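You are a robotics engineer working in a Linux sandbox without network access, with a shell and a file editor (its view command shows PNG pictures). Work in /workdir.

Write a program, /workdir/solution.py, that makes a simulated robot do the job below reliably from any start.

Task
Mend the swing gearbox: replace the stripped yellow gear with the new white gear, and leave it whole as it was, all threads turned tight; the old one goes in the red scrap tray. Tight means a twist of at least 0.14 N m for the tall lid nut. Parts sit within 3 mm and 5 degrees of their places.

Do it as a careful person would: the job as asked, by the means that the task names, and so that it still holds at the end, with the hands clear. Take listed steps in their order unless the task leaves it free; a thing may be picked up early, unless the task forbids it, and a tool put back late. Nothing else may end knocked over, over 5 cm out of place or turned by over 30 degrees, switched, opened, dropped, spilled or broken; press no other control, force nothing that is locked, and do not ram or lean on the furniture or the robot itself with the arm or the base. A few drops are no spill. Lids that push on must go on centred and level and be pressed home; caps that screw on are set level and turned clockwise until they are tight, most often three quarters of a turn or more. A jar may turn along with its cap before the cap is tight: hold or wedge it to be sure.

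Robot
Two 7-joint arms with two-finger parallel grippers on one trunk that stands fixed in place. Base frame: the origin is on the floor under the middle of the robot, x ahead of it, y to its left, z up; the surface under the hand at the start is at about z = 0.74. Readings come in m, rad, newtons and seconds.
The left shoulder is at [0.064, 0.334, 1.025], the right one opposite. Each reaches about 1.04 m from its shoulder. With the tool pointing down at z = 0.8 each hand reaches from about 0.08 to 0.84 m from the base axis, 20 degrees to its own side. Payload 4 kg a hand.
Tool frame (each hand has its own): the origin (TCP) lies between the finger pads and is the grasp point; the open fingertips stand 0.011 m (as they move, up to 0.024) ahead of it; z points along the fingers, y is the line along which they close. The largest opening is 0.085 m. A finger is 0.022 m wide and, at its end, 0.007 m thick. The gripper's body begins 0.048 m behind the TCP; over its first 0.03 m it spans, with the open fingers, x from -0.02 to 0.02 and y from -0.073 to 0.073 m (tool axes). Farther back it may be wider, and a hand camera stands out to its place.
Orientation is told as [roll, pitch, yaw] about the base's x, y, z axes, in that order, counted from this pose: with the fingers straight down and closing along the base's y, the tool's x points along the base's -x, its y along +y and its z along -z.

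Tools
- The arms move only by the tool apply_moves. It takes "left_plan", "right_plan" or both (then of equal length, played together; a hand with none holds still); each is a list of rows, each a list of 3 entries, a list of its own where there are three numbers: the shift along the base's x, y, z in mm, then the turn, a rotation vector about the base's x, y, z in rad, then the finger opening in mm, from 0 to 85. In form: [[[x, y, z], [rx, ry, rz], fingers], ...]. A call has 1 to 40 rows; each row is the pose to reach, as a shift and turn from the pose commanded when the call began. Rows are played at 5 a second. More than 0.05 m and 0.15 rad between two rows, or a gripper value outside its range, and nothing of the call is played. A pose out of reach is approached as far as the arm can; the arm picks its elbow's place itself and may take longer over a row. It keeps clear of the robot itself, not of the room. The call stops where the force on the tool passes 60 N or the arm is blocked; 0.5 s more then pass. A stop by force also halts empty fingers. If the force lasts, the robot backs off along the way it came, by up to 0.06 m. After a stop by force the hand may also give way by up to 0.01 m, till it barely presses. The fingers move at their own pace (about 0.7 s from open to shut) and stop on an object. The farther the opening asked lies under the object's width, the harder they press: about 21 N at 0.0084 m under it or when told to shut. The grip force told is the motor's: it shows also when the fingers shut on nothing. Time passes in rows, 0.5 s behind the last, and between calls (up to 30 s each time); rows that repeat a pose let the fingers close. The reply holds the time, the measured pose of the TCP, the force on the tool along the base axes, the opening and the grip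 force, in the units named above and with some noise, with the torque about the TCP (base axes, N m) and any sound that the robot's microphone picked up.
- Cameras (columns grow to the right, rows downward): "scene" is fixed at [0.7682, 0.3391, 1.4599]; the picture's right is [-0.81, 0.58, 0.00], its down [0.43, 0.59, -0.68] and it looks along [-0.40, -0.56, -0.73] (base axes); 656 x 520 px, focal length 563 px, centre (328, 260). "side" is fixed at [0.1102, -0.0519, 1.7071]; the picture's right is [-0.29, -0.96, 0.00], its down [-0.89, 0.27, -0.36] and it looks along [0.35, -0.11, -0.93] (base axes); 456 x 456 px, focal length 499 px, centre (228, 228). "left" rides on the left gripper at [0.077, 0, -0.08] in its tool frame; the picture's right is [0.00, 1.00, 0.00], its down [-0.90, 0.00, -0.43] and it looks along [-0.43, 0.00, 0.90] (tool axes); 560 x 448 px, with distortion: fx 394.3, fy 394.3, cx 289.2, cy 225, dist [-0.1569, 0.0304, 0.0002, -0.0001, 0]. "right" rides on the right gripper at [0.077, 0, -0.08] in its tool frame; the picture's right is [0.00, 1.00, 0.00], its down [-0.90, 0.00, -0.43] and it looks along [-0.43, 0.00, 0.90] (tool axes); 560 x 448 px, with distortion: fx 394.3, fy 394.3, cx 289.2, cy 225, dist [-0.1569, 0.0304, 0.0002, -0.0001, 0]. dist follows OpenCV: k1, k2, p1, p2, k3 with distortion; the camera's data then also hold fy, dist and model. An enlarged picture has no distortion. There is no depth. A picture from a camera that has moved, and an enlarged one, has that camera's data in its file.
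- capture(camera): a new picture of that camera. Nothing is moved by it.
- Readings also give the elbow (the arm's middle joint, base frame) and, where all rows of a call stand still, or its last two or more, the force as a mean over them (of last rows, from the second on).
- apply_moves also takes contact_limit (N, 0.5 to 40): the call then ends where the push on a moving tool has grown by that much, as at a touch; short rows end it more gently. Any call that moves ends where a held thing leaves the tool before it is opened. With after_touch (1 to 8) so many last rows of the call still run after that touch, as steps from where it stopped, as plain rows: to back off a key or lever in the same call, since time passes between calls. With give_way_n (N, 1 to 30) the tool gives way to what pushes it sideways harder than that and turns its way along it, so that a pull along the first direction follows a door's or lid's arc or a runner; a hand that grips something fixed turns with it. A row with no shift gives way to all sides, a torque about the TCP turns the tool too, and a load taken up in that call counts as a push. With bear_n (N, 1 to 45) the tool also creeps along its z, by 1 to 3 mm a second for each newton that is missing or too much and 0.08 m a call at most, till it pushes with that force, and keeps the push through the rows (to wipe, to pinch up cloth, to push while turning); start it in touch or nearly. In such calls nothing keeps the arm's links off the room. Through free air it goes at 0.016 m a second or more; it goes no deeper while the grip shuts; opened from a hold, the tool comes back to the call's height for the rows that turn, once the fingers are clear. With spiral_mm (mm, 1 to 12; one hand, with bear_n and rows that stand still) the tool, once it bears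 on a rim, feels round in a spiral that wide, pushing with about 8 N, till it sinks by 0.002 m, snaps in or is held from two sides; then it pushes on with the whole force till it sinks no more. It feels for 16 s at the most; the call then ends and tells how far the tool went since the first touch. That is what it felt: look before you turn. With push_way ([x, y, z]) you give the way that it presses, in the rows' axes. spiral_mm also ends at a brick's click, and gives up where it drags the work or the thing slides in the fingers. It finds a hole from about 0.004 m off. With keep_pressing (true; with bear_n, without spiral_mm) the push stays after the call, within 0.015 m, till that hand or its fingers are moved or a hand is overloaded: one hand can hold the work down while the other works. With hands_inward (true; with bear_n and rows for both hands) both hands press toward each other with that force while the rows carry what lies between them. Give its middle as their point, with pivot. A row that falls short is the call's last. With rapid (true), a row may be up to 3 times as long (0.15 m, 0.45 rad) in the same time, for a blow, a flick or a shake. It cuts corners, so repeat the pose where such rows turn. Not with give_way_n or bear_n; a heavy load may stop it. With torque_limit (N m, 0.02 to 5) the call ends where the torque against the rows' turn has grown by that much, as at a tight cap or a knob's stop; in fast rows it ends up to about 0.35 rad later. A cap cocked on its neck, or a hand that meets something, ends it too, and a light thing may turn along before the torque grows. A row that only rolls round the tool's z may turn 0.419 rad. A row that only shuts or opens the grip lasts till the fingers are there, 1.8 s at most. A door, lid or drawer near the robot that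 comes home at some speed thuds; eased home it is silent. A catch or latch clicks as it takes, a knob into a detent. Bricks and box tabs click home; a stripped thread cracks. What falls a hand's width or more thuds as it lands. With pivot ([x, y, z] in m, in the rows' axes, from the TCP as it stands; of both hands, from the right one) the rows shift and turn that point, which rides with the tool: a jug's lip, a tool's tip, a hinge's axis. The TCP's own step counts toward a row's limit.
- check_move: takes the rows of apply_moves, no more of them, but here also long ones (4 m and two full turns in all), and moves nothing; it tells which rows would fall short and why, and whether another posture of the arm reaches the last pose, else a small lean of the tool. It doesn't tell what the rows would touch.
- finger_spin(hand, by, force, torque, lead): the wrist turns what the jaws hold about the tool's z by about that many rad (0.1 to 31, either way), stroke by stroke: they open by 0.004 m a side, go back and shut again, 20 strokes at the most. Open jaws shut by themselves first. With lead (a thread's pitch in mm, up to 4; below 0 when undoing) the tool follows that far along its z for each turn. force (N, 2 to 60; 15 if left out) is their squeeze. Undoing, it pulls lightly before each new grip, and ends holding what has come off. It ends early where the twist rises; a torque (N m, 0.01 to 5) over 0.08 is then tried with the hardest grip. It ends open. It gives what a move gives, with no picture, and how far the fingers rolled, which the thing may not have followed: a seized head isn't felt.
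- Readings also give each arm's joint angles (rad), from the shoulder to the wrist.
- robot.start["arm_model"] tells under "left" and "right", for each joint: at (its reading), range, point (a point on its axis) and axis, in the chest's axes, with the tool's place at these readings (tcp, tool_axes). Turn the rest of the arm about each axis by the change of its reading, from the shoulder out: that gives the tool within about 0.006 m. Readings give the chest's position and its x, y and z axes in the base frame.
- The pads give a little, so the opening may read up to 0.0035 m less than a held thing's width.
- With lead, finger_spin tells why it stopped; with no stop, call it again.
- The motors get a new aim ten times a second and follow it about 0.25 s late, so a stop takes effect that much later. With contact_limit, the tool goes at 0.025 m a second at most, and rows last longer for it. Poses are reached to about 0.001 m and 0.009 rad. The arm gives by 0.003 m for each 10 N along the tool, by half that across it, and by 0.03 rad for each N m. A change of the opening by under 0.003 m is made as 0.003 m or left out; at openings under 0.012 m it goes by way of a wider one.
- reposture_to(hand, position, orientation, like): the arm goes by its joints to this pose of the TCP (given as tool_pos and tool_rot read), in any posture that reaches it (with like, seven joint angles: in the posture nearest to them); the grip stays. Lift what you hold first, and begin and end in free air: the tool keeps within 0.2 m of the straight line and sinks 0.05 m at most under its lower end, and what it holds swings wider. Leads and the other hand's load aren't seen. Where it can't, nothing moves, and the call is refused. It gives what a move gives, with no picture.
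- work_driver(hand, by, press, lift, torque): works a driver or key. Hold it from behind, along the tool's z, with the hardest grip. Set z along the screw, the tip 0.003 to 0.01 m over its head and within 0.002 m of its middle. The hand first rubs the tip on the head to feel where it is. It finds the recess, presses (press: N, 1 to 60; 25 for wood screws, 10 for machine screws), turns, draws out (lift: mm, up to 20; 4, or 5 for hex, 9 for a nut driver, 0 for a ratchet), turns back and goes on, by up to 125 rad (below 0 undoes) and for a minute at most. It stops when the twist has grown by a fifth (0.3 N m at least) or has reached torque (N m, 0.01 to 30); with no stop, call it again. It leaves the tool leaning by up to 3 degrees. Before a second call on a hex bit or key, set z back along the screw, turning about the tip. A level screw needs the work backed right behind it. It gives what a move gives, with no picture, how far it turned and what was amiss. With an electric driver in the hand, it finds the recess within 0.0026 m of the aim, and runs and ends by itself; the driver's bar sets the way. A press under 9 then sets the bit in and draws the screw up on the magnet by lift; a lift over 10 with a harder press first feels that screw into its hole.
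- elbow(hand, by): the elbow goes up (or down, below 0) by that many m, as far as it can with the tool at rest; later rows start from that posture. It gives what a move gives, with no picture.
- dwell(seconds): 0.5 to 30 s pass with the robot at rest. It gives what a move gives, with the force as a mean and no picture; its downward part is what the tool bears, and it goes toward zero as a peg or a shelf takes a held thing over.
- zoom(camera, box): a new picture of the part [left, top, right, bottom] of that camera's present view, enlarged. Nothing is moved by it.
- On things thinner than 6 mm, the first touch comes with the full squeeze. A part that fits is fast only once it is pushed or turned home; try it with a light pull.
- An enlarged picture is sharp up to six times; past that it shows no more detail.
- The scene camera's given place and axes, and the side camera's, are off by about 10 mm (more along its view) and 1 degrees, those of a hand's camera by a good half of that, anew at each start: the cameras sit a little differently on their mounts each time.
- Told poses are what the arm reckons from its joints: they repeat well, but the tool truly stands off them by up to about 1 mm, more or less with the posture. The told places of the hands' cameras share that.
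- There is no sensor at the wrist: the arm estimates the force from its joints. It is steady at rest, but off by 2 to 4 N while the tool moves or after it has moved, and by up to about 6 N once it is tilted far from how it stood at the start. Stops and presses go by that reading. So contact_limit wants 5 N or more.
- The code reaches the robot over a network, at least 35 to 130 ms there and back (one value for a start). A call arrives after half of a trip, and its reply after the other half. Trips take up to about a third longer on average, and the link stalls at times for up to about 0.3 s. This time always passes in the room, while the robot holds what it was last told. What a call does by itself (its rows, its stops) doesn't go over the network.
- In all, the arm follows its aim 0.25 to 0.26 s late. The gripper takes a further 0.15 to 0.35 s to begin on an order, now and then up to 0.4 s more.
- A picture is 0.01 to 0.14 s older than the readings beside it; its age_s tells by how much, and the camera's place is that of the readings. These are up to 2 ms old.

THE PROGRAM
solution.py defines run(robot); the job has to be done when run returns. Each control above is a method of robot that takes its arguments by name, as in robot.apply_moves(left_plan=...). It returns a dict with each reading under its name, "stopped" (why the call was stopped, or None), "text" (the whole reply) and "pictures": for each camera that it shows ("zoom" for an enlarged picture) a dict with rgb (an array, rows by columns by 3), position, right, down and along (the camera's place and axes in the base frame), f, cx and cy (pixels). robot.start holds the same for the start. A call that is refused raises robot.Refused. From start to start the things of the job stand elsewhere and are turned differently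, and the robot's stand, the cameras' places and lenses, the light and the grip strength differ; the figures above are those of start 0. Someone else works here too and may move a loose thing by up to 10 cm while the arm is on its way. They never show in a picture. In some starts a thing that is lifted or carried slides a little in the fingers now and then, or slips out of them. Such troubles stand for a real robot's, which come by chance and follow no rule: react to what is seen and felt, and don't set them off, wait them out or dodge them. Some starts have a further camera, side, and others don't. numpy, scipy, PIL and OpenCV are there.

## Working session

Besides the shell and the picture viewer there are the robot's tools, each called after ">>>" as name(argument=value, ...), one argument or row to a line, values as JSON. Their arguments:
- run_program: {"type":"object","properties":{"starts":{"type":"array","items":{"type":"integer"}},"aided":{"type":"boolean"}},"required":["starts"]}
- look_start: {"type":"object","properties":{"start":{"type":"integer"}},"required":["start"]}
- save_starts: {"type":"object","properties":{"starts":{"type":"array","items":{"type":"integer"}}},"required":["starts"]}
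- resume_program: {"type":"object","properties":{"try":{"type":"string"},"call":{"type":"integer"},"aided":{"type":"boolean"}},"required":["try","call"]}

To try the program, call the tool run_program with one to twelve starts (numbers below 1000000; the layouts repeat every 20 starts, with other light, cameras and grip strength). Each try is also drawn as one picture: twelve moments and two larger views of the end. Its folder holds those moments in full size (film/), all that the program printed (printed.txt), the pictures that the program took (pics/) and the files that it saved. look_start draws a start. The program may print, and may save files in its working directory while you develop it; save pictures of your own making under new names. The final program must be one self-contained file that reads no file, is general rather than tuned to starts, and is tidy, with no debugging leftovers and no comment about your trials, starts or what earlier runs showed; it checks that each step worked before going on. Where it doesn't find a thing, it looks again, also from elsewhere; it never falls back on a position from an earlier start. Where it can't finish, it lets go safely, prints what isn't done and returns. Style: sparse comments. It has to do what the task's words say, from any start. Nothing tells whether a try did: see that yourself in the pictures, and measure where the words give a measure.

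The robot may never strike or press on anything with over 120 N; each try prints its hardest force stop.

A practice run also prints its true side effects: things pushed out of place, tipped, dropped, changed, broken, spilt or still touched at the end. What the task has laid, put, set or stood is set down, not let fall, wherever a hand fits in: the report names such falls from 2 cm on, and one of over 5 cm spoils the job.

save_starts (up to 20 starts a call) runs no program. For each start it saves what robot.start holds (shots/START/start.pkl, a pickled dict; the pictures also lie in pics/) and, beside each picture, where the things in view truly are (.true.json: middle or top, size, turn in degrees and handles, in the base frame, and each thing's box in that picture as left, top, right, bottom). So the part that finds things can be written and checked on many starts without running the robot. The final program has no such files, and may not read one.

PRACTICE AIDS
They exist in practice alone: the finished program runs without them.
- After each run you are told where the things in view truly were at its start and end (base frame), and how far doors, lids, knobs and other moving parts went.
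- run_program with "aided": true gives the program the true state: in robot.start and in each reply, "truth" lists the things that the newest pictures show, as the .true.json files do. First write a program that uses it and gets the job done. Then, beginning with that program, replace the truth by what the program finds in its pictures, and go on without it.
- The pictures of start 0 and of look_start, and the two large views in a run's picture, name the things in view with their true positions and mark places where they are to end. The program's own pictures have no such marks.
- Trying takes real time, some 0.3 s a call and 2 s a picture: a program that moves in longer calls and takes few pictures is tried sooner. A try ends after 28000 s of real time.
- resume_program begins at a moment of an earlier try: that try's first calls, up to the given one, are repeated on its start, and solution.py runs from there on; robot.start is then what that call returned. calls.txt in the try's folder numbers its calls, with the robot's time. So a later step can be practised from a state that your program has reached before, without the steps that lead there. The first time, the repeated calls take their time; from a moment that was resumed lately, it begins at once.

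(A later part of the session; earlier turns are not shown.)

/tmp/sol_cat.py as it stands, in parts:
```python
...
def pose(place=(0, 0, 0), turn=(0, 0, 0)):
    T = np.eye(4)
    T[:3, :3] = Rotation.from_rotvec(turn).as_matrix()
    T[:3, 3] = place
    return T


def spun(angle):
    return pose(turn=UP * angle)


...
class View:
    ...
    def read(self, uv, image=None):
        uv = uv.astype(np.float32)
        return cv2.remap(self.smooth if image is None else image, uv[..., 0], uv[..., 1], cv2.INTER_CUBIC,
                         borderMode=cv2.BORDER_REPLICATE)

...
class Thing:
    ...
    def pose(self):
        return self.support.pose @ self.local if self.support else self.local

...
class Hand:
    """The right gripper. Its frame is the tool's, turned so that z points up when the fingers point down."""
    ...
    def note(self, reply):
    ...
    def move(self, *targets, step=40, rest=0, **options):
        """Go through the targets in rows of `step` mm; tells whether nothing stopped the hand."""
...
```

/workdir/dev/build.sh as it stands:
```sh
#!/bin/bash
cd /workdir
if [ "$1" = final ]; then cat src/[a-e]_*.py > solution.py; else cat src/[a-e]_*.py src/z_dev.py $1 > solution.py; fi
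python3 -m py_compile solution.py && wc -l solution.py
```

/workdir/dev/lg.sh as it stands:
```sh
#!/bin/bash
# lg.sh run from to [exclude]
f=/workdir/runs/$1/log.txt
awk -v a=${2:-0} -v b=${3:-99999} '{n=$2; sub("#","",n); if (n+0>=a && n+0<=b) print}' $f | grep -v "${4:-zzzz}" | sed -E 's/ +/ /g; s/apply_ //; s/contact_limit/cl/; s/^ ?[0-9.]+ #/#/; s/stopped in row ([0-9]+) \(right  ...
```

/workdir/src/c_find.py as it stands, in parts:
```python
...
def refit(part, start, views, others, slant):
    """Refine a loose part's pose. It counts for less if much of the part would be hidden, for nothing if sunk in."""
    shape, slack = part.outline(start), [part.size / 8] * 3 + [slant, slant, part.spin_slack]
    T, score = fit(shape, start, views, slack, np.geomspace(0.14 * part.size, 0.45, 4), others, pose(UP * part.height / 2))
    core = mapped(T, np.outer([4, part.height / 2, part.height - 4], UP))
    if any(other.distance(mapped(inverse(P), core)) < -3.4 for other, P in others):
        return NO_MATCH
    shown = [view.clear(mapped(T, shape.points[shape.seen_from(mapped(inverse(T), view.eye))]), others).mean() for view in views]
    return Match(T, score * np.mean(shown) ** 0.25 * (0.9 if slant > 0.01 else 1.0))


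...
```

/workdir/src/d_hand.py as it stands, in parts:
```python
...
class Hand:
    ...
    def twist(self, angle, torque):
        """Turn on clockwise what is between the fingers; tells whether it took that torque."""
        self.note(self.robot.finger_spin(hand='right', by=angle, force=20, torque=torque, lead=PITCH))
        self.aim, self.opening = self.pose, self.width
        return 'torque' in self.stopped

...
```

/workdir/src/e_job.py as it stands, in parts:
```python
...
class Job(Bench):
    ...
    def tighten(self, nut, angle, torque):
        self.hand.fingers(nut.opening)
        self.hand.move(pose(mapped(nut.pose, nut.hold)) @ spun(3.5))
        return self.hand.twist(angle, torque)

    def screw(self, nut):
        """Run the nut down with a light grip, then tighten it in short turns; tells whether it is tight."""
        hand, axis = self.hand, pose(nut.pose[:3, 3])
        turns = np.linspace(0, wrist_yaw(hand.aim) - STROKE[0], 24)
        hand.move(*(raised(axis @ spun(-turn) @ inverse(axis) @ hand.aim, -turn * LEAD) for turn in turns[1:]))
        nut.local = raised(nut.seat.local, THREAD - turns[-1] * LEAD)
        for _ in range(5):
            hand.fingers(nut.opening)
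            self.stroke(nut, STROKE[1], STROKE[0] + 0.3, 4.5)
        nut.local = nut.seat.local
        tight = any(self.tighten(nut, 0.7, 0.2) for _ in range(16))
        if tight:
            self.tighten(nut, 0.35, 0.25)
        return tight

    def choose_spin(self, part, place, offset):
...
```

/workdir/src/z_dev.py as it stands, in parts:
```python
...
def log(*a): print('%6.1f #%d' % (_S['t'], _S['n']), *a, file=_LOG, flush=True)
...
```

```bash
cd /workdir; grep MEASURE runs/031_start41/log.txt
```

```text
 823.6 #9 MEASURE squeeze 9 turn 0.0 grip 25.6 Tz 0.01 0.01 -0.01 diff 0.020 [('tall lid ', 16.0), ('tall lid ', -134.0), ('table fan', -90.0)]
 834.2 #18 MEASURE squeeze 9 turn 0.03 grip 26.7 Tz -0.03 -0.02 -0.09 diff 0.070 [('tall lid ', 15.0), ('tall lid ', -134.0), ('table fan', -90.0)]
 844.8 #27 MEASURE squeeze 9 turn 0.06 grip 27.2 Tz 0.07 0.05 -0.02 diff 0.070 [('tall lid ', 15.0), ('tall lid ', -134.0), ('table fan', -90.0)]
 855.6 #36 MEASURE squeeze 3 turn 0.4 grip 7.4 Tz -0.07 -0.06 -0.12 diff 0.060 [('tall lid ', 15.0), ('tall lid ', -134.0), ('table fan', -90.0)]
 866.6 #45 MEASURE squeeze 4.5 turn 0.4 grip 12.4 Tz 0.04 0.04 0.0 diff 0.040 [('tall lid ', 15.0), ('tall lid ', -134.0), ('table fan', -90.0)]
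 877.4 #54 MEASURE squeeze 6 turn 0.4 grip 18.7 Tz -0.08 -0.08 -0.11 diff 0.030 [('tall lid ', 15.0), ('tall lid ', -134.0), ('table fan', -90.0)]
 888.4 #63 MEASURE squeeze 9 turn 0.12 grip 27.6 Tz 0.04 0.06 -0.02 diff 0.080 [('tall lid ', 14.0), ('tall lid ', -134.0), ('table fan', -90.0)]
 899.0 #72 MEASURE squeeze 9 turn 0.25 grip 26.5 Tz 0.01 0.01 -0.02 diff 0.030 [('tall lid ', 14.0), ('tall lid ', -134.0), ('table fan', -90.0)]
 909.6 #81 MEASURE squeeze 9 turn 0.4 grip 26.5 Tz -0.07 -0.07 -0.08 diff 0.010 [('tall lid ', 13.0), ('tall lid ', -134.0), ('table fan', -90.0)]
 920.4 #90 MEASURE squeeze 19 turn 0.12 grip 33.3 Tz 0.06 0.06 -0.03 diff 0.090 [('tall lid ', 13.0), ('tall lid ', -134.0), ('table fan', -90.0)]
 930.8 #99 MEASURE squeeze 19 turn 0.25 grip 33.3 Tz -0.08 -0.05 -0.07 diff 0.020 [('tall lid ', 12.0), ('tall lid ', -134.0), ('table fan', -90.0)]
```

```bash
cd /workdir; grep -n "finger\|TRUE tall" runs/028_start47/log.txt | sed -E 's/ +/ /g; s/ey.*q7 -?[0-9.]+//; s/\[[-0-9. ,]+\] \[/[/; s/, .lead.: 0.8//' | cut -c1-220 | head -60; grep -h "finger_\|finger " runs/0[01]*/log.txt | sed -E 's/ +/ /g' | cut -c1-300 | head -12
```

```text
3: 663.7 #1 TRUE tall lid nut (0.39, -0.108, 0.822) -85.0 0
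4: 663.7 #1 TRUE tall lid nut (0.416, -0.006, 0.772) -57.0 0
12: 671.3 #3 TRUE tall lid nut (0.39, -0.108, 0.822) 69.0 0
17: 687.5 #6 TRUE tall lid nut (0.39, -0.108, 0.822) 35.0 0
18: 687.5 #6 finger 0 {'by': 1.5, 'force': 20, 'torque': 0.05} [0.002, 0.004, -2.848] F [-0.6 -0.4 -0.3] Tz 0.09 w29.2 g0  fingers rolled: 0.559 strokes: 2 stopped: the twist at the wrist rose to the torque asked for
20: 700.8 #8 TRUE tall lid nut (0.39, -0.108, 0.822) 21.0 0
21: 700.8 #8 TRUE tall lid nut (0.416, -0.006, 0.772) -57.0 0
22: 700.8 #8 finger 0 {'by': 1.5, 'force': 20, 'torque': 0.08} [0.003, 0.003, -2.995] F [-0.9 0. -0.7] Tz 0.01 w29.2 g0  fingers rolled: 0.035 strokes: 2 stopped: the twist at the wrist rose to the torque asked for
24: 713.0 #10 TRUE tall lid nut (0.39, -0.108, 0.822) 19.0 0
25: 713.0 #10 finger 0 {'by': 1.5, 'force': 20, 'torque': 0.11} [0.002, 0.002, -2.818] F [-0.7 -1.3 -0.7] Tz 0.08 w29.6 g0  fingers rolled: 0.017 strokes: 2 stopped: the twist at the wrist rose to the torque asked for
28: 726.0 #12 TRUE tall lid nut (0.39, -0.108, 0.822) 14.0 0
29: 726.0 #12 finger 0 {'by': 1.5, 'force': 20, 'torque': 0.14} [0.002, 0.002, -2.84] F [-0.4 -0.4 -0.6] Tz 0.07 w29.6 g0  fingers rolled: 0.035 strokes: 2 stopped: the twist at the wrist rose to the torque asked for
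31: 738.0 #14 TRUE tall lid nut (0.39, -0.108, 0.822) 6.0 0
32: 738.0 #14 TRUE tall lid nut (0.416, -0.006, 0.772) -57.0 0
33: 738.0 #14 finger 0 {'by': 1.5, 'force': 20, 'torque': 0.14} [0.002, 0.0, -2.799] F [-0.1 -0.2 -0.7] Tz -0.12 w30.0 g0  fingers rolled: 0.017 strokes: 2 stopped: the twist at the wrist rose to the torque asked for
35: 750.1 #16 TRUE tall lid nut (0.39, -0.108, 0.822) 3.0 0
36: 750.1 #16 finger 0 {'by': 1.5, 'force': 20, 'torque': 0.17} [0.0, 0.0, -2.831] F [-0.8 -0.5 -0.4] Tz 0.09 w29.2 g0  fingers rolled: 0.035 strokes: 2 stopped: the twist at the wrist rose to the torque asked for
38: 762.5 #18 TRUE tall lid nut (0.39, -0.108, 0.822) 1.0 0
39: 762.5 #18 finger 0 {'by': 1.5, 'force': 20, 'torque': 0.2} [0.0, 0.0, -2.859] F [-0.4 -1. -1.1] Tz -0.11 w29.2 g0  fingers rolled: 0.017 strokes: 2 stopped: the twist at the wrist rose to the torque asked for
41: 775.2 #20 TRUE tall lid nut (0.39, -0.108, 0.822) 0.0 0
42: 775.2 #20 TRUE tall lid nut (0.416, -0.006, 0.772) -57.0 0
43: 775.2 #20 finger 0 {'by': 1.5, 'force': 20, 'torque': 0.2} [0.002, -0.002, -2.889] F [ 0.4 -0.8 -0.9] Tz -0.01 w29.2 g0  fingers rolled: 0.035 strokes: 2 stopped: the twist at the wrist rose to the torque asked for
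45: 787.6 #22 TRUE tall lid nut (0.39, -0.108, 0.822) -6.0 0
46: 787.6 #22 finger 0 {'by': 1.5, 'force': 20, 'torque': 0.25} [0.003, 0.0, -3.012] F [-0.1 0. -1.4] Tz 0.04 w29.2 g0  fingers rolled: 0.192 strokes: 2 stopped: the twist at the wrist rose to the torque asked for
50: 797.3 #24 TRUE tall lid nut (0.389, -0.109, 0.822) -40.0 0
52: 797.3 #24 finger 0 {'by': 1.5, 'force': 20, 'torque': 0.3} [0.0, -0.003, 2.002] F [-0.1 0.6 -1. ] Tz -0.07 w29.6 g0  fingers rolled: 1.501 strokes: 2
57: 808.5 #26 TRUE tall lid nut (0.387, -0.112, 0.822) -56.0 0
58: 808.5 #26 TRUE tall lid nut (0.416, -0.006, 0.772) -57.0 0
60: 808.5 #26 finger 0 {'by': 1.5, 'force': 20, 'torque': 0.35} [-0.005, -0.003, 1.998] F [ 0.3 0.2 -0.8] Tz -0.1 w30.0 g0  fingers rolled: 1.501 strokes: 2
64: 820.0 #28 TRUE tall lid nut (0.382, -0.118, 0.822) -66.0 0
66: 820.0 #28 finger 0 {'by': 1.5, 'force': 20, 'torque': 0.4} [-0.002, 0.003, 2.006] F [ 0.4 0.3 -0.3] Tz -0.07 w29.6 g0  fingers rolled: 1.501 strokes: 2
68: 823.0 #29 TRUE tall lid nut (0.382, -0.118, 0.822) -65.0 0
72: 839.5 #30 TRUE tall lid nut (0.378, -0.12, 0.822) -60.0 0
73: 839.5 #30 TRUE tall lid nut (0.416, -0.006, 0.772) -57.0 0
75: 839.5 #30 finger 0 {'by': 1.5, 'force': 20, 'torque': 0.5} [0.002, 0.005, -2.89] F [-1.2 -0.5 -0.6] Tz 0.07 w0.0 g31  fingers rolled: 0.541 strokes: 1 stopped: the grip shut on nothing
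78: 840.5 #31 TRUE tall lid nut (0.377, -0.12, 0.822) -59.0 0
83: 843.1 #32 TRUE tall lid nut (0.376, -0.119, 0.822) -59.0 0
85: 843.1 #32 finger 0 {'by': 1.5, 'force': 20, 'torque': 0.6} [0.002, 0.002, -2.78] F [ 0.5 -0.3 -2.4] Tz 0.1 w0.0 g31  fingers rolled: 0.0 strokes: 0 stopped: the jaws are shut, and hold nothing
88: 846.4 #34 TRUE tall lid nut (0.376, -0.119, 0.822) -58.0 0
89: 846.4 #34 TRUE tall lid nut (0.416, -0.006, 0.772) -57.0 0
90: 846.4 #34 finger 0 {'by': 1.5, 'force': 20, 'torque': 0.8} [0.002, 0.003, -2.78] F [-0.3 -0.8 -0.1] Tz -0.03 w0.0 g31  fingers rolled: 0.0 strokes: 0 stopped: the jaws are shut, and hold nothing
```

```bash
cd /workdir; cat > dev/x_tight.py <<'E'

def _measure(robot):
    hand = Hand(robot); hand.opening = 30; hand.aim = hand.pose
    centre = hand.pose[:3, 3].copy()
    for force, torque in (20, .1), (20, .14), (20, .14), (20, .14), (20, .17), (20, .17), (20, .2), (20, .2), (20, .2), (35, .2), (35, .2), (35, .23), (35, .25), (35, .25), (50, .25):
        hand.opening = 30; hand.move(pose(centre) @ spun(3.5), rest=2)
        r = robot.finger_spin(hand='right', by=0.35, force=force, torque=torque, lead=0.8); hand.note(r); hand.aim = hand.pose
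        rep = robot.capture(camera='right')
        log('MEASURE', force, torque, [l for l in r['text'].split('\n') if 'rolled' in l or 'strokes' in l], r['stopped'], [(t['name'][:9], t['yaw']) for t in rep.get('truth', []) if 'nut' in t['name'] or 'motor' in t['name']])
_run = _measure
E
dev/build.sh dev/x_tight.py
```

```text
1436 solution.py
```

>>> resume_program(
  try="030_start41",
  call=369,
  aided=true,
)

```text
start 41: the program ran to its end; ended at 971 s after 45 calls; force stops 0; side effects: none; picture: runs/032_start41/film.png
truly, at the start (base frame, m): new white gear middle [0.489, 0.003, 0.757], turned 14.0 degrees; gearbox lid middle [0.39, -0.157, 0.816], turned -90.0 degrees; tall lid nut middle [0.39, -0.108, 0.822], turned -90.0 degrees; tall lid nut middle [0.39, -0.206, 0.822], turned -90.0 degrees; blue swing knob middle [0.39, -0.15, 0.851], turned -90.0 degrees; scrap top [0.461, -0.374, 0.744], turned -56.0 degrees; gearbox parts board middle [0.445, 0.107, 0.75], turned -115.0 degrees; table fan motor middle [0.439, -0.147, 0.795], turned -90.0 degrees; red scrap tray middle [0.461, -0.374, 0.754], turned -56.0 degrees; gearbox leaflet middle [0.725, -0.201, 0.873], turned -90.0 degrees
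truly, at the end (base frame, m): gearbox lid middle [0.39, -0.157, 0.816], turned -90.0 degrees; tall lid nut middle [0.39, -0.108, 0.822], turned 12.0 degrees; tall lid nut middle [0.483, 0.043, 0.772], turned -134.0 degrees; blue swing knob middle [0.403, 0.164, 0.764], turned -175.0 degrees; stripped yellow gear middle [0.477, -0.365, 0.754], turned -5.0 degrees; scrap top [0.461, -0.374, 0.744], turned -56.0 degrees; table fan motor middle [0.439, -0.147, 0.795], turned -90.0 degrees; gearbox parts board middle [0.445, 0.107, 0.75], turned -115.0 degrees; red scrap tray middle [0.461, -0.374, 0.754], turned -56.0 degrees; gearbox leaflet middle [0.725, -0.201, 0.873], turned -90.0 degrees; red work shorts middle [0.437, 0.395, 0.767], its own corners (two of the hem, then the upper outer ends) [[0.48, 0.357, 0.741], [0.475, 0.484, 0.741], [0.478, 0.425, 0.753], [0.526, 0.395, 0.741]], the middle of its top edge [0.461, 0.536, 0.774], 24% lying open
t=971 elbow -0.23 calls 45
```

```bash
cd /workdir; grep MEASURE runs/032_start41/log.txt
```

```text
 825.6 #3 MEASURE 20 0.1 ['fingers rolled: 0.0', 'strokes: 2'] the twist at the wrist rose to the torque asked for [('tall lid ', 16.0), ('tall lid ', -134.0), ('table fan', -90.0)]
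 838.8 #6 MEASURE 20 0.14 ['fingers rolled: 0.017', 'strokes: 2'] the twist at the wrist rose to the torque asked for [('tall lid ', 16.0), ('tall lid ', -134.0), ('table fan', -90.0)]
 851.4 #9 MEASURE 20 0.14 ['fingers rolled: 0.017', 'strokes: 2'] the twist at the wrist rose to the torque asked for [('tall lid ', 16.0), ('tall lid ', -134.0), ('table fan', -90.0)]
 863.7 #12 MEASURE 20 0.14 ['fingers rolled: 0.0', 'strokes: 2'] the twist at the wrist rose to the torque asked for [('tall lid ', 16.0), ('tall lid ', -134.0), ('table fan', -90.0)]
 876.7 #15 MEASURE 20 0.17 ['fingers rolled: 0.017', 'strokes: 2'] the twist at the wrist rose to the torque asked for [('tall lid ', 16.0), ('tall lid ', -134.0), ('table fan', -90.0)]
 889.2 #18 MEASURE 20 0.17 ['fingers rolled: 0.0', 'strokes: 2'] the twist at the wrist rose to the torque asked for [('tall lid ', 16.0), ('tall lid ', -134.0), ('table fan', -90.0)]
 896.5 #21 MEASURE 20 0.2 ['fingers rolled: 0.349', 'strokes: 1'] None [('tall lid ', 16.0), ('tall lid ', -134.0), ('table fan', -90.0)]
 904.2 #24 MEASURE 20 0.2 ['fingers rolled: 0.349', 'strokes: 1'] None [('tall lid ', 15.0), ('tall lid ', -134.0), ('table fan', -90.0)]
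 911.9 #27 MEASURE 20 0.2 ['fingers rolled: 0.349', 'strokes: 1'] None [('tall lid ', 15.0), ('tall lid ', -134.0), ('table fan', -90.0)]
 926.4 #30 MEASURE 35 0.2 ['fingers rolled: 0.349', 'strokes: 2'] None [('tall lid ', 14.0), ('tall lid ', -134.0), ('table fan', -90.0)]
 939.8 #33 MEASURE 35 0.2 ['fingers rolled: 0.017', 'strokes: 2'] the twist at the wrist rose to the torque asked for [('tall lid ', 14.0), ('tall lid ', -134.0), ('table fan', -90.0)]
 947.3 #36 MEASURE 35 0.23 ['fingers rolled: 0.349', 'strokes: 1'] None [('tall lid ', 14.0), ('tall lid ', -134.0), ('table fan', -90.0)]
 955.3 #39 MEASURE 35 0.25 ['fingers rolled: 0.349', 'strokes: 1'] None [('tall lid ', 13.0), ('tall lid ', -134.0), ('table fan', -90.0)]
 963.0 #42 MEASURE 35 0.25 ['fingers rolled: 0.349', 'strokes: 1'] None [('tall lid ', 13.0), ('tall lid ', -134.0), ('table fan', -90.0)]
 970.7 #45 MEASURE 50 0.25 ['fingers rolled: 0.349', 'strokes: 1'] None [('tall lid ', 12.0), ('tall lid ', -134.0), ('table fan', -90.0)]
```

```bash
cd /workdir; python3 - <<'E'
def sub(f,a,b):
    s=open(f).read(); assert s.count(a)==1,(f,a,s.count(a)); open(f,'w').write(s.replace(a,b))
sub('src/e_job.py',"""        tight = any(self.tighten(nut, 0.7, 0.2) for _ in range(16))
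        if tight:
            self.tighten(nut, 0.35, 0.25)
        return tight
""","""        tight = any(self.tighten(nut, 0.7, torque) for torque in [0.18] * 10 + [0.15] * 6)
        for torque in (0.21, 0.25) if tight else ():
            self.tighten(nut, 0.35, torque)
        return tight
""")
sub('src/d_hand.py',"force=20, torque=torque","force=35, torque=torque")
E
cat > dev/sm.sh <<'E'
#!/bin/bash
# short story of a run
grep -v " fit \|TRUE\|look \|apply_\|sight_held\| track \|finger\|repost\| sight \| lower\| unscrew\| grip [a-z]*$\| screw" /workdir/runs/$1/log.txt | grep -v "#[0-9]* grip \|#[0-9]* put \|#[0-9]* take " | sed -E 's/ +/ /g; s/\[ /[/g' | cut -c1-${W:-170}
E
chmod +x dev/sm.sh; dev/sm.sh 030_start49
```

```text
 14.1 #8 find_gearbox 0.85 [387.91 -147.8 730.91] r[0.006, 0.005, -0.005] 3.6s
 34.4 #20 calibrate 0.78 [390.53 -150.17 740.1 ] r[-0.0, -0.0, 0.004] 2.5s
 34.4 #20 find_support tray
 34.4 #20 find_oblong 0.89 [428.2 -386.65 740.76] r[-0.0, 0.0, 0.511] 0.4s
 40.0 #22 -> find_support tray None [427.91 -387.57 740.06] r[-0.0, -0.0, 0.509]
 40.0 #22 find_support board
 40.0 #22 find_oblong 0.53 [347.06 55.75 740.35] r[0.001, -0.001, 2.535] 0.7s
 46.6 #26 -> find_support board None [347.62 55.81 740.03] r[0.0, -0.001, -0.607]
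 46.6 #26 seek new gear
 49.0 #29 find_part 0.65 [354.78 15.81 752.66] r[0.0, -0.0, 0.166] 1.9s
 58.6 #38 find_part 0.61 [354.78 15.7 760.43] r[2.543, -1.844, 1.134] 3.6s
 58.6 #38 -> find_loose new gear 0.61 [354.78 15.7 760.43] r[2.543, -1.844, 1.134]
 58.6 #38 -> seek new gear None [354.78 15.7 760.43] r[2.543, -1.844, 1.134]
 58.6 #40 -> choose_grasp new gear hand [354.78 15.69 775.08] r[-0.0, 0.0, 1.451] w34 o48 proper False clr 1.3
 107.0 #48 -> grip new gear True [356. 15.46 773.95] r[1.538, -2.735, 1.997]
 107.0 #48 lay_down new gear
 122.9 #55 -> lay_down new gear None [275.65 -141.67 757.32] r[2.187, -0.005, -0.074]
 122.9 #55 seek new gear
 125.8 #58 find_part 0.80 [274.88 -156.27 740.58] r[-0.0, -0.0, 0.202] 1.0s
 134.5 #67 find_part 0.59 [275.26 -156.21 740.55] r[0.001, 0.0, 0.202] 1.9s
 134.5 #67 -> find_loose new gear 0.59 [275.26 -156.21 740.55] r[0.001, 0.0, 0.202]
 134.5 #67 -> seek new gear None [275.26 -156.21 740.55] r[0.001, 0.0, 0.202]
 134.5 #68 -> choose_grasp new gear hand [275.27 -156.23 773.55] r[0.0, -0.001, 1.511] w15 o29 proper True clr 1.5
 152.8 #76 -> grip new gear True [274.86 -156.16 754.76] r[0.002, -0.0, 0.204]
 152.8 #76 -> take new gear None [274.86 -156.16 754.76] r[0.002, -0.0, 0.204]
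 152.8 #76 lay_down new gear
 166.7 #83 -> lay_down new gear None [276.02 -150.35 740.45] r[-0.004, -0.001, 0.193]
 166.7 #83 seek new gear
 169.1 #86 find_part 0.86 [276. -149.64 741.35] r[-0.0, -0.0, 0.177] 1.0s
 177.8 #95 find_part 0.61 [276.23 -149.76 740.06] r[0.001, -0.0, 0.177] 1.8s
 177.8 #95 -> find_loose new gear 0.61 [276.23 -149.76 740.06] r[0.001, -0.0, 0.177]
 177.8 #95 -> seek new gear None [276.23 -149.76 740.06] r[0.001, -0.0, 0.177]
 177.8 #96 -> choose_grasp knob hand [390.51 -150.16 874.1 ] r[0.0, 0.0, -3.138] w20 o34 proper True clr 8.4
 189.2 #103 -> grip knob True [389.97 -150.09 864.88] r[-0.0, -0.0, 0.005]
 189.2 #103 -> take knob None [389.97 -150.09 864.88] r[-0.0, -0.0, 0.005]
 211.7 #119 -> put knob True [321.85 118.82 752.29] r[0.001, -0.0, -1.653]
 211.7 #120 -> choose_grasp lid nut hand [390. -108.15 856.04] r[0.0, 0.0, -3.136] w20 o31 proper True clr 4.6
 323.5 #150 -> grip lid nut True [389.99 -108.75 837.03] r[-0.0, -0.0, 0.007]
 323.5 #150 -> take lid nut None [389.99 -108.75 837.03] r[-0.0, -0.0, 0.007]
 329.6 #154 seek lid nut
 339.9 #163 -> find_on_post lid nut 0.10 [389.42 -108.67 807.62] r[0.0, -0.0, 0.007]
 349.9 #172 -> find_on_post lid nut 0.03 [428.26 54.61 759.76] r[0.0, -0.001, -0.605]
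 354.0 #175 find_part 0.41 [407.34 -25.74 753.9 ] r[0.0, 0.0, 0.0] 0.6s
 354.0 #176 find_part 0.00 None 0.5s
 354.0 #177 find_part 0.00 [437.69 -135.01 748. ] r[0.0, 0.0, 0.0] 0.4s
 363.3 #186 find_part 0.62 [407.69 -26.2 752.21] r[0.001, -0.001, -0.0] 1.4s
 363.3 #186 -> find_loose lid nut 0.62 [407.69 -26.2 752.21] r[0.001, -0.001, -0.0]
 363.3 #186 -> seek lid nut None [407.69 -26.2 752.21] r[0.001, -0.001, -0.0]
 363.3 #187 -> choose_grasp lid nut hand [407.63 -26.24 806.21] r[-0.001, -0.001, 1.571] w20 o34 proper True clr 7.2
 380.1 #195 -> grip lid nut True [407.72 -26.78 766.27] r[0.002, -0.001, -0.0]
 380.1 #195 -> take lid nut None [407.72 -26.78 766.27] r[0.002, -0.001, -0.0]
 394.1 #206 -> put lid nut True [428.14 54.73 751.95] r[0.001, -0.003, -0.078]
 394.1 #207 -> choose_grasp lid nut hand [390.49 -206.23 856.03] r[0.0, 0.0, -3.134] w20 o31 proper True clr 4.6
 506.9 #237 -> grip lid nut True [390.95 -206.03 836.43] r[-0.001, -0.001, 0.004]
 506.9 #237 -> take lid nut None [390.95 -206.03 836.43] r[-0.001, -0.001, 0.004]
 525.9 #248 -> put lid nut True [379.82 -13.81 752.02] r[-0.002, -0.0, 2.013]
 525.9 #249 -> choose_grasp lid hand [390.43 -156.77 831.97] r[-0.0, 0.0, 1.575] w46 o58 proper True clr 3.0
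 540.1 #257 -> grip lid True [389.98 -150.35 865.18] r[-0.001, -0.001, 0.005]
 540.1 #257 -> take lid None [389.98 -150.35 865.18] r[-0.001, -0.001, 0.005]
 553.7 #268 -> put lid True [352.73 56.1 752.38] r[0.0, -0.001, -0.601]
 553.7 #269 -> choose_grasp spring hand [390.63 -150.13 836.91] r[-0.0, 0.0, 1.572] w14 o25 proper True clr 2.3
 567.1 #277 -> grip spring True [391.08 -150.16 865.27] r[-0.0, -0.0, 0.005]
 567.1 #277 -> take spring None [391.08 -150.16 865.27] r[-0.0, -0.0, 0.005]
 581.4 #288 -> put spring True [282.35 63.27 752.07] r[0.0, -0.001, -0.084]
 581.4 #289 -> choose_grasp old gear hand [390.6 -149.95 824.91] r[-0.0, 0.0, 1.574] w15 o20 proper True clr 2.8
 596.7 #297 -> grip old gear True [391.48 -149.46 864.84] r[0.001, -0.001, -0.035]
 596.7 #297 -> take old gear None [391.48 -149.46 864.84] r[0.001, -0.001, -0.035]
 612.1 #308 -> put old gear True [443.84 -378.79 744.09] r[0.001, 0.0, 1.661]
 612.1 #309 -> choose_grasp new gear hand [276.22 -149.79 773.06] r[-0.0, -0.001, 1.486] w15 o29 proper True clr 1.5
 629.3 #317 -> grip new gear True [276.18 -150.45 754.44] r[0.002, -0.002, 0.177]
 629.3 #317 -> take new gear None [276.18 -150.45 754.44] r[0.002, -0.002, 0.177]
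 646.2 #328 -> put new gear True [390.63 -149.79 791.95] r[0.001, -0.001, 0.246]
 646.2 #329 -> choose_grasp spring hand [282.33 63.27 777.07] r[-0.001, -0.0, 1.487] w14 o25 proper True clr 1.0
 661.4 #337 -> grip spring True [282.65 63.28 774.43] r[0.0, -0.001, -0.084]
 661.4 #337 -> take spring None [282.65 63.28 774.43] r[0.0, -0.001, -0.084]
 688.0 #351 -> put spring True [389.97 -150.61 811.78] r[-0.0, -0.001, -0.004]
 688.0 #352 -> choose_grasp lid hand [349.46 50.42 786.37] r[0.001, 0.0, -2.173] w46 o58 proper True clr 11.7
 703.3 #360 -> grip lid True [352.21 56.2 766.67] r[0.002, -0.001, -0.601]
 703.3 #360 -> take lid None [352.21 56.2 766.67] r[0.002, -0.001, -0.601]
 726.6 #374 -> put lid True [390.1 -150.31 797.28] r[0.0, -0.001, 0.017]
 726.6 #375 -> choose_grasp lid nut hand [428.05 55.74 806.27] r[-0.003, -0.001, 1.489] w20 o31 proper True clr 22.2
 743.2 #383 -> grip lid nut True [429.01 55.24 773.76] r[-0.0, -0.002, -0.085]
 743.2 #383 -> take lid nut None [429.01 55.24 773.76] r[-0.0, -0.002, -0.085]
 870.9 #421 -> put lid nut True [390.31 -108.1 802. ] r[-0.0, -0.001, 0.004]
 870.9 #422 -> choose_grasp lid nut hand [380.1 -14.52 806.29] r[-0.001, -0.001, 1.484] w20 o31 proper True clr 22.3
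 885.2 #430 -> grip lid nut True [379.49 -13.08 774.07] r[-0.004, -0.002, 2.014]
 885.2 #430 -> take lid nut None [379.49 -13.08 774.07] r[-0.004, -0.002, 2.014]
1015.0 #468 -> put lid nut True [390.62 -206.11 801.78] r[0.001, -0.0, 0.003]
1015.0 #469 -> choose_grasp knob hand [320.98 119.03 787.76] r[-0.001, 0.0, 1.489] w20 o34 proper True clr 12.1
1029.5 #477 -> grip knob True [321.82 118.77 775.6 ] r[0.001, -0.0, -1.653]
1029.5 #477 -> take knob None [321.82 118.77 775.6 ] r[0.001, -0.0, -1.653]
1044.8 #490 -> put knob True [390.46 -149.71 838.79] r[0.0, -0.001, 0.01]
```

```bash
cd /workdir; grep "TRUE gearbox parts\|TRUE new" runs/030_start49/log.txt | head -30; W=200 dev/lg.sh 030_start49 337 374 "fit\|look"
```

```text
   6.2 #1         TRUE new white gear (0.355, 0.016, 0.762) -160.0 0
  11.9 #5         TRUE gearbox parts board (0.348, 0.056, 0.75) -125.0 0
 105.7 #47         TRUE new white gear (0.354, 0.016, 0.762) -161.0 0
 105.7 #47         TRUE gearbox parts board (0.353, 0.056, 0.75) -125.0 0
 107.0 #48         TRUE new white gear (0.355, 0.016, 0.776) -161.0 0
 107.0 #49         TRUE new white gear (0.355, 0.016, 0.775) -161.0 0
 110.1 #50         TRUE new white gear (0.275, -0.141, 0.902) -168.0 55
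 115.7 #51         TRUE new white gear (0.275, -0.14, 0.784) -168.0 55
 117.0 #52         TRUE new white gear (0.275, -0.14, 0.771) -168.0 55
 119.2 #53         TRUE new white gear (0.275, -0.14, 0.758) -168.0 54
 121.1 #54         TRUE new white gear (0.275, -0.156, 0.75) -158.0 0
 151.4 #75         TRUE new white gear (0.275, -0.156, 0.75) -159.0 0
 152.8 #76         TRUE new white gear (0.275, -0.156, 0.765) -159.0 0
 152.8 #77         TRUE new white gear (0.275, -0.156, 0.764) -159.0 0
 154.8 #78         TRUE new white gear (0.275, -0.15, 0.885) -159.0 1
 159.9 #79         TRUE new white gear (0.276, -0.15, 0.775) -159.0 1
 161.3 #80         TRUE new white gear (0.276, -0.15, 0.762) -159.0 1
 163.6 #81         TRUE new white gear (0.276, -0.15, 0.75) -159.0 0
 628.0 #316         TRUE new white gear (0.276, -0.15, 0.75) -162.0 0
 629.3 #317         TRUE new white gear (0.276, -0.15, 0.764) -162.0 0
 631.3 #319         TRUE new white gear (0.391, -0.15, 0.885) -158.0 0
 632.7 #320         TRUE new white gear (0.39, -0.15, 0.875) -158.0 0
 634.6 #323         TRUE new white gear (0.39, -0.15, 0.869) -155.0 0
 642.3 #324         TRUE new white gear (0.39, -0.15, 0.802) -155.0 0
 643.9 #325         TRUE new white gear (0.39, -0.15, 0.802) -156.0 0
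 684.5 #347         TRUE new white gear (0.39, -0.15, 0.802) -157.0 0
#337 TRUE clutch spring (0.283, 0.064, 0.78) -95.0 0
#337 6 {'cl': 14} [282.7 63.5 799. ] [0.0, 0.002, 1.484] F [-1.1 1.1 -1.5] Tz -0.14 w13.9 g22 sw164
#337 -> grip spring True [282.65 63.28 774.43] r[0.0, -0.001, -0.084]
#337 -> take spring None [282.65 63.28 774.43] r[0.0, -0.001, -0.084]
#337 put spring
#338 TRUE clutch spring (0.283, 0.064, 0.781) -95.0 0
#339 TRUE clutch spring (0.39, -0.15, 0.881) -90.0 0
#339 9 [390.4 -150.3 899.8] [0.005, 0.002, 1.569] F [-4.2 1. 0.4] Tz -0.05 w13.9 g22 sw147
#340 TRUE clutch spring (0.39, -0.149, 0.87) -90.0 0
#340 4 {'cl': 10} [390.6 -149.9 888.9] [0.005, 0.004, 1.567] F [-3.3 0.2 -0.6] Tz 0.01 w13.9 g21 sw149
#342 sight_held spring was [-0.17 0.03 -24.57] r[0.002, -0.001, -1.568]
#342 -> sight_held spring None local [-0.19 -0.12 -24.78] r[0.002, -0.002, -1.568]
#342 -> track gearbox True [390.63 -149.91 739.79] r[-0.0, -0.0, 0.005]
#342 lower spring
#343 TRUE clutch spring (0.39, -0.149, 0.865) -90.0 0
#343 3 [390.6 -149.8 883.5] [0.006, 0.003, 1.576] F [-2.4 0.2 0.8] Tz -0.03 w13.9 g22 sw150
#344 TRUE clutch spring (0.39, -0.15, 0.856) -90.0 0
#344 26 {'cl': 6} [390.5 -150.4 874.2] [0.006, 0.003, 1.576] F [-2.9 0.1 1.5] Tz -0.06 w13.9 g22 sw150 STOP9 TOUCH
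#346 sight_held spring was [-0.19 -0.12 -24.78] r[0.002, -0.002, -1.568]
#346 -> sight_held spring None local [-0.06 -0.15 -24.96] r[0.002, -0.003, -1.568]
#347 TRUE new white gear (0.39, -0.15, 0.802) -157.0 0
#347 TRUE clutch spring (0.39, -0.15, 0.818) -91.0 1
#347 3 {'bear_n': 8, 'spiral_mm': 3} [389.3 -149.3 834.9] [-0.024, 0.005, 1.564] F [-1.4 0.8 0.4] Tz -0.02 w13.9 g22 sw150 the right tool went since the first touch: [-0.0009, 0.0009, -0.0017] STOP3 i
#347 -> lower spring True [390.05 -149.49 809.95] r[-0.003, -0.027, -0.004]
#348 TRUE clutch spring (0.39, -0.15, 0.818) -91.0 0
#348 2 [389.3 -149.3 834.8] [-0.024, 0.005, 1.564] F [-2.1 0.8 -0.3] Tz -0.01 w25.1 g0 sw150
#349 8 [389. -149.6 888.2] [-0.024, 0.004, 1.564] F [-3.2 0.4 -0.6] Tz -0.12 w25.1 g0 sw144
#351 -> track gearbox True [390.38 -150.19 739.79] r[-0.0, -0.0, 0.004]
#351 -> sight spring True local [-0.38 -0.42 71.99] r[-0.0, -0.0, -0.008]
#351 -> put spring True [389.97 -150.61 811.78] r[-0.0, -0.001, -0.004]
#351 take lid
#352 -> choose_grasp lid hand [349.46 50.42 786.37] r[0.001, 0.0, -2.173] w46 o58 proper True clr 11.7
#353 19 [349. 50.6 893.9] [0.005, 0.0, -2.171] F [-0.1 -0.2 1.5] Tz -0.18 w70.4 g0 sw164
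#354 15 {'cl': 10} [349.1 50.8 827. ] [0.004, 0.0, -2.175] F [-0.9 0.4 0.1] Tz -0.07 w70.4 g0 sw162
#356 -> track board True [353. 56.28 740.54] r[0.0, -0.001, -0.606]
#356 -> sight lid True local [-0.43 -0.4 11.32] r[0.002, -0.001, 0.005]
#356 grip lid
#357 2 [348.3 50. 827.3] [0.004, 0.002, -2.175] F [-1.1 1. 0.7] Tz -0.09 w58.3 g0 sw162
#358 11 {'cl': 7} [349. 50.5 785.6] [0.004, 0.0, -2.175] F [-1.1 0.4 2.3] Tz -0.07 w58.3 g0 sw165
#359 2 [349. 50.5 785.8] [0.004, 0.0, -2.175] F [-0.9 0.4 2.7] Tz -0.07 w45.9 g24 sw165
#360 TRUE gearbox lid (0.349, 0.05, 0.785) -125.0 0
#360 4 {'cl': 14} [348.8 50.5 800.6] [0.004, 0.0, -2.175] F [-1.4 1.4 -1. ] Tz -0.16 w45.9 g23 sw164
#360 -> grip lid True [352.21 56.2 766.67] r[0.002, -0.001, -0.601]
#360 -> take lid None [352.21 56.2 766.67] r[0.002, -0.001, -0.601]
#360 put lid
#362 TRUE gearbox lid (0.39, -0.158, 0.894) -90.0 0
#362 9 [390.6 -157.3 909.3] [0.004, 0.0, -1.567] F [-0.8 0.8 -0.5] Tz -0.02 w45.9 g23 sw169
#363 TRUE gearbox lid (0.391, -0.158, 0.883) -90.0 0
#363 4 {'cl': 10} [391.3 -156.9 898.6] [0.001, -0.002, -1.569] F [-0.6 -0.1 -0.2] Tz 0.02 w45.9 g24 sw171
#364 TRUE gearbox lid (0.391, -0.157, 0.883) -90.0 0
#365 sight_held lid was [-6.63 -0.57 -33.93] r[0.002, 0.003, 1.574]
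#365 -> sight_held lid None local [-7.15 -0.34 -33.98] r[0.006, 0.002, 1.576]
#365 -> track gearbox True [390.54 -150.26 739.82] r[-0.0, -0.0, 0.005]
#365 lower lid
#366 TRUE gearbox lid (0.39, -0.158, 0.877) -90.0 0
#366 3 [390.7 -157.2 892.3] [0.003, -0.002, -1.569] F [-1. 0.1 -0.8] Tz -0.01 w45.9 g23 sw171
#367 TRUE gearbox lid (0.391, -0.157, 0.826) -90.0 0
#367 33 {'cl': 6} [390.7 -156.5 840.8] [0.003, -0.002, -1.569] F [-3.1 0.4 1.2] Tz -0.02 w45.9 g23 sw175 STOP29 TOUCH
#369 sight_held lid was [-7.15 -0.34 -33.98] r[0.006, 0.002, 1.576]
#369 -> sight_held lid None local [-7.13 -0.27 -34.06] r[0.007, 0.0, 1.575]
#370 TRUE gearbox lid (0.39, -0.157, 0.817) -89.0 0
#370 3 {'bear_n': 8, 'spiral_mm': 3} [390. -156.3 831.5] [0.0, -0.011, -1.557] F [-1.6 0.6 -0.1] Tz 0.01 w45.9 g23 sw175 the right tool went since the first touch: [-0.0009, 0.0003, -0.009] STOP3 it s
#370 -> lower lid True [389.64 -149.55 797.36] r[-0.004, 0.0, 0.018]
#371 2 [390. -156.3 831.5] [0.0, -0.011, -1.557] F [-2. 0.9 -0.5] Tz 0.02 w58.3 g0 sw175
#372 8 [390. -156.9 889. ] [0.0, -0.011, -1.557] F [-2.3 -0.4 0.3] Tz -0.13 w58.3 g0 sw172
#374 -> track gearbox True [390.66 -149.87 739.83] r[-0.0, -0.001, 0.006]
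#374 -> sight lid True local [-0.52 -0.44 57.45] r[0.0, -0.0, 0.011]
#374 -> put lid True [390.1 -150.31 797.28] r[0.0, -0.001, 0.017]
#374 take lid nut
```

```bash
cd /workdir; sed -i 's/np.outer(\[4, part.height \/ 2, part.height - 4\], UP)/np.outer(np.linspace(4, part.height - 4, 7), UP)/' src/c_find.py; grep -n "core =" src/c_find.py; dev/sm.sh 030_start41 | sed -n 9,32p; dev/sm.sh 030_start55 | grep -v "proper True\|grip .* True\|take .* None" | sed -n 9,60p
```

```text
38:            T, score = fit(WHOLE_GEARBOX, T, [view], [8, 8, 12, 0.02, 0.02, 0.05], (4, 2.5, 1.5))
52:                T, score = fit(shape, T, [view], [6, 6, 1, 0.003, 0.003, 0.06], (5, 3, 1.5), others)
65:        T, score = best(fit(WHOLE_GEARBOX, T, [view], [8, 8, 12, 0.02, 0.02, 0.05], (4, 2.5, 1.5, 0.8))
100:    T, score = fit(shape, start, views, slack, np.geomspace(0.14 * part.size, 0.45, 4), others, pose(UP * part.height / 2))
101:    core = mapped(T, np.outer(np.linspace(4, part.height - 4, 7), UP))
 44.6 #26 seek new gear
 47.1 #29 find_part 0.63 [490.89 6.68 749.42] r[0.619, -0.016, -0.412] 2.0s
 56.9 #38 find_part 0.46 [491.01 7.23 749.8 ] r[0.627, -0.024, -0.413] 3.8s
 56.9 #38 -> find_loose new gear 0.46 [491.01 7.23 749.8 ] r[0.627, -0.024, -0.413]
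 56.9 #38 -> seek new gear None [491.01 7.23 749.8 ] r[0.627, -0.024, -0.413]
 56.9 #40 -> choose_grasp new gear hand [483.45 -8.02 779.33] r[0.024, 0.45, -1.986] w15 o29 proper False clr 0.9
 98.8 #48 -> grip new gear True [491.05 6.6 763.91] r[0.619, -0.021, -0.407]
 98.8 #48 lay_down new gear
 116.9 #55 -> lay_down new gear None [273.79 -131.94 740.7 ] r[0.027, -0.001, -2.717]
 116.9 #55 seek new gear
 120.0 #58 find_part 0.90 [272.92 -131.57 740.63] r[-0.0, 0.0, 0.128] 1.0s
 128.8 #67 find_part 0.64 [273.37 -131.17 740.34] r[-0.0, 0.0, 0.129] 1.9s
 128.8 #67 -> find_loose new gear 0.64 [273.37 -131.17 740.34] r[-0.0, 0.0, 0.129]
 128.8 #67 -> seek new gear None [273.37 -131.17 740.34] r[-0.0, 0.0, 0.129]
 128.8 #68 -> choose_grasp new gear hand [273.37 -131.17 773.34] r[0.0, 0.0, 1.7] w15 o29 proper True clr 1.5
 146.9 #76 -> grip new gear True [273.34 -130.9 754.63] r[0.003, 0.002, 0.129]
 146.9 #76 -> take new gear None [273.34 -130.9 754.63] r[0.003, 0.002, 0.129]
 146.9 #76 lay_down new gear
 161.5 #83 -> lay_down new gear None [274. -151.04 740.53] r[0.001, 0.002, -0.068]
 161.5 #83 seek new gear
 163.9 #86 find_part 0.90 [273.14 -151.45 740.55] r[-0.0, -0.0, -0.046] 1.0s
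 172.7 #95 find_part 0.57 [273.8 -151.49 741. ] r[0.0, 0.0, -0.047] 1.8s
 172.7 #95 -> find_loose new gear 0.57 [273.8 -151.49 741. ] r[0.0, 0.0, -0.047]
 172.7 #95 -> seek new gear None [273.8 -151.49 741. ] r[0.0, 0.0, -0.047]
 47.7 #26 seek new gear
 50.2 #29 find_part 0.74 [412. -1.87 760.01] r[2.757, 1.506, -1.192] 1.8s
 60.2 #38 find_part 0.54 [412.38 -2.43 752.76] r[0.0, 0.0, 0.095] 3.8s
 60.2 #38 -> find_loose new gear 0.54 [412.38 -2.43 752.76] r[0.0, 0.0, 0.095]
 60.2 #38 -> seek new gear None [412.38 -2.43 752.76] r[0.0, 0.0, 0.095]
 81.3 #48 lay_down new gear
 96.2 #55 -> lay_down new gear None [275.06 -151.05 740.88] r[-0.005, -0.002, -0.066]
 96.2 #55 seek new gear
 98.6 #58 find_part 0.90 [274.59 -150.18 739.69] r[-0.0, 0.0, 0.221] 1.0s
 107.7 #67 find_part 0.65 [274.78 -150.23 740.41] r[0.001, -0.0, 0.221] 1.9s
 107.7 #67 -> find_loose new gear 0.65 [274.78 -150.23 740.41] r[0.001, -0.0, 0.221]
 107.7 #67 -> seek new gear None [274.78 -150.23 740.41] r[0.001, -0.0, 0.221]
 135.5 #86 -> put knob True [329.06 75.33 752.24] r[0.0, 0.0, -1.618]
 267.9 #128 -> put lid nut True [448.12 109.89 752.03] r[0.003, -0.0, 2.047]
 399.6 #170 -> put lid nut True [466. 27.73 752.12] r[0.002, 0.0, 2.044]
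 428.7 #190 -> put lid True [396.86 55.45 751.93] r[0.0, 0.0, 0.215]
 449.6 #204 seek spring
 449.6 #204 -> find_on_post spring 0.00 None
 457.5 #213 -> find_on_post spring 0.35 [343.42 9.01 755.79] r[-0.0, -0.0, 0.219]
 461.8 #216 find_part 0.40 [342.23 9.08 751.21] r[-0.0, 0.0, 0.0] 0.4s
 461.8 #217 find_part 0.27 [407.47 -0.46 751.95] r[-0.0, -0.0, -0.0] 0.4s
 461.8 #218 find_part 0.35 [278.04 -143.87 748.19] r[-0.0, 0.0, -0.0] 0.4s
 461.8 #219 find_part 0.27 [388.2 -113.13 799.99] r[-0.0, -0.0, 0.0] 0.6s
 461.8 #220 find_part 0.36 [403.74 -128.41 800.31] r[0.0, 0.0, 0.0] 0.6s
 472.8 #229 find_part 0.52 [342.78 9.57 751.28] r[-0.0, 0.0, -0.0] 0.9s
 472.8 #229 -> find_loose spring 0.52 [342.78 9.57 751.28] r[-0.0, 0.0, -0.0]
 472.8 #229 -> seek spring None [342.78 9.57 751.28] r[-0.0, 0.0, -0.0]
 497.9 #248 -> put spring True [343.21 8.84 751.91] r[0.0, 0.0, -0.047]
 528.8 #268 -> put old gear True [500.89 -375.04 743.8 ] r[0.001, 0.001, 1.594]
 563.7 #288 -> put new gear True [389.46 -150.36 791.77] r[0.002, 0.001, 0.265]
 593.5 #308 -> put spring True [389.55 -150.62 811.52] r[0.0, 0.001, 0.005]
 624.2 #328 -> put lid True [389.89 -149.99 797.73] r[-0.001, 0.002, 0.005]
 773.8 #375 -> put lid nut True [389.25 -109.22 801.74] r[-0.001, -0.0, 0.004]
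 924.7 #422 -> put lid nut True [389.74 -207.11 801.06] r[-0.001, 0.0, 0.006]
 956.2 #444 -> put knob True [390.04 -150.89 838.68] r[0.0, 0.001, 0.004]
```

```bash
cd /workdir; W=220 dev/lg.sh 030_start55 196 214 | grep -v "fit GEARBOX"
```

```text
#196 2 [390.4 -150.7 888. ] [0.004, -0.002, 1.579] F [0.8 -1.7 -0.1] Tz 0.22 w25.6 g0 sw99
#197 13 {'cl': 7} [389.9 -150.7 836.1] [0.004, 0.0, 1.579] F [-0.9 -0.7 0.8] Tz 0.1 w25.2 g0 sw104
#198 2 [389.8 -150.6 836.3] [0.004, 0.0, 1.579] F [-0.9 -0.7 0.7] Tz 0.1 w14.0 g26 sw104
#199 TRUE clutch spring (0.39, -0.15, 0.871) -90.0 0
#199 14 {'cl': 14} [389.6 -150.6 889.7] [0.004, 0.0, 1.579] F [0.8 -1.8 -2.5] Tz 0.05 w14.0 g26 sw99
#199 -> grip spring True [389.42 -150.52 864.98] r[0.0, 0.001, 0.004]
#199 -> take spring None [389.42 -150.52 864.98] r[0.0, 0.001, 0.004]
#199 put spring
#201 TRUE clutch spring (0.344, 0.009, 0.881) -93.0 0
#201 6 [343.9 8.9 899.6] [0.0, 0.002, 1.534] F [1.2 -1.9 -1.3] Tz 0.09 w14.0 g26 sw107
#202 TRUE clutch spring (0.343, 0.01, 0.758) -152.0 0
#202 22 {'cl': 10} [344.1 9.2 842.2] [0.0, 0.0, 1.534] F [-0.3 -0.6 0.8] Tz 0.1 w4.8 g0 sw110 STOP13 the held thing left the tool
#203 2 [343.9 9.2 842. ] [0.0, 0.0, 1.534] F [-0.2 -0.7 0.9] Tz 0.11 w24.8 g0 sw110
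#204 3 [344. 9.3 899.1] [0.0, -0.002, 1.534] F [1. 0. -0.6] Tz 0.05 w24.8 g0 sw106
#204 seek spring
#204 -> find_on_post spring 0.00 None
#205 7 [343.3 44.4 918.2] [-0.003, 0.449, 1.569] F [0.2 -1.7 -0.1] Tz -0.01 w24.8 g0 sw120
#206 look 56 pose-aim [0.04 -0.66 -0.08] [2. -3. 0.]
#208 7 [343.5 -32.9 916.8] [0.002, -0.052, 1.572] F [0.6 0.4 -1. ] Tz -0.05 w24.8 g0 sw93
#209 look 58 pose-aim [-0.22 0.42 0.18] [1. 2. 1.]
#211 14 [378.8 9.5 918. ] [0.002, 0.0, -3.138] F [0.5 -1.1 0.6] Tz 0.05 w24.8 g0 sw121
#212 look 60 pose-aim [0.33 0.18 -0.46] [-1. -1. 4.]
#213 fit SPRING 0.33 moved [-0.11 -0.12 0.22]
#213 fit SPRING 0.35 moved [-0.29 -0.01 -0.28]
#213 fit SPRING 0.30 moved [-0.25 0. -0.13]
#213 -> find_on_post spring 0.35 [343.42 9.01 755.79] r[-0.0, -0.0, 0.219]
#214 16 [344. 14.9 1056.3] [0.003, 0.349, 1.573] F [-0.1 -1. -0.8] Tz 0.01 w24.8 g0 sw103
```

```bash
cd /workdir; cat dev/vw.py; python3 dev/vw.py 030_start55:57,59,61
```

```text
import sys,pickle,cv2,numpy as np
sys.path.insert(0,'/workdir/dev')
from ds import *
def views(g,run):
    V=pickle.load(open(f'/workdir/runs/{run}/views.pkl','rb'))
    return V
def mk(g,d):
    pic=dict(d['pic']); pic['rgb']=cv2.imdecode(pic['rgb'],cv2.IMREAD_UNCHANGED)
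    return g['View'](pic,d['fix'],[(g['finger_mask'](d['w']),d['hand'])])
def bodies(g,d,skip=()): return [(g[s],T) for n,s,T in d['things'] if n not in skip]
if __name__=='__main__':
    g=load(); ims=[]; raw='-r' in sys.argv
    for a in sys.argv[1:]:
        if a=='-r': continue
        run,idx=a.split(':'); V=views(g,run)
        for i in idx.split(','):
            d=V[int(i)]; v=mk(g,d); B=bodies(g,d)
            im=draw(v,[] if raw else B,1,B); im=cv2.resize(im,(560,448))
            cv2.putText(im,f'{run} {i} #{d["n"]} {d["held"]}',(5,15),0,0.5,(255,255,0),1); ims.append(im)
    sheet(ims,3)
```

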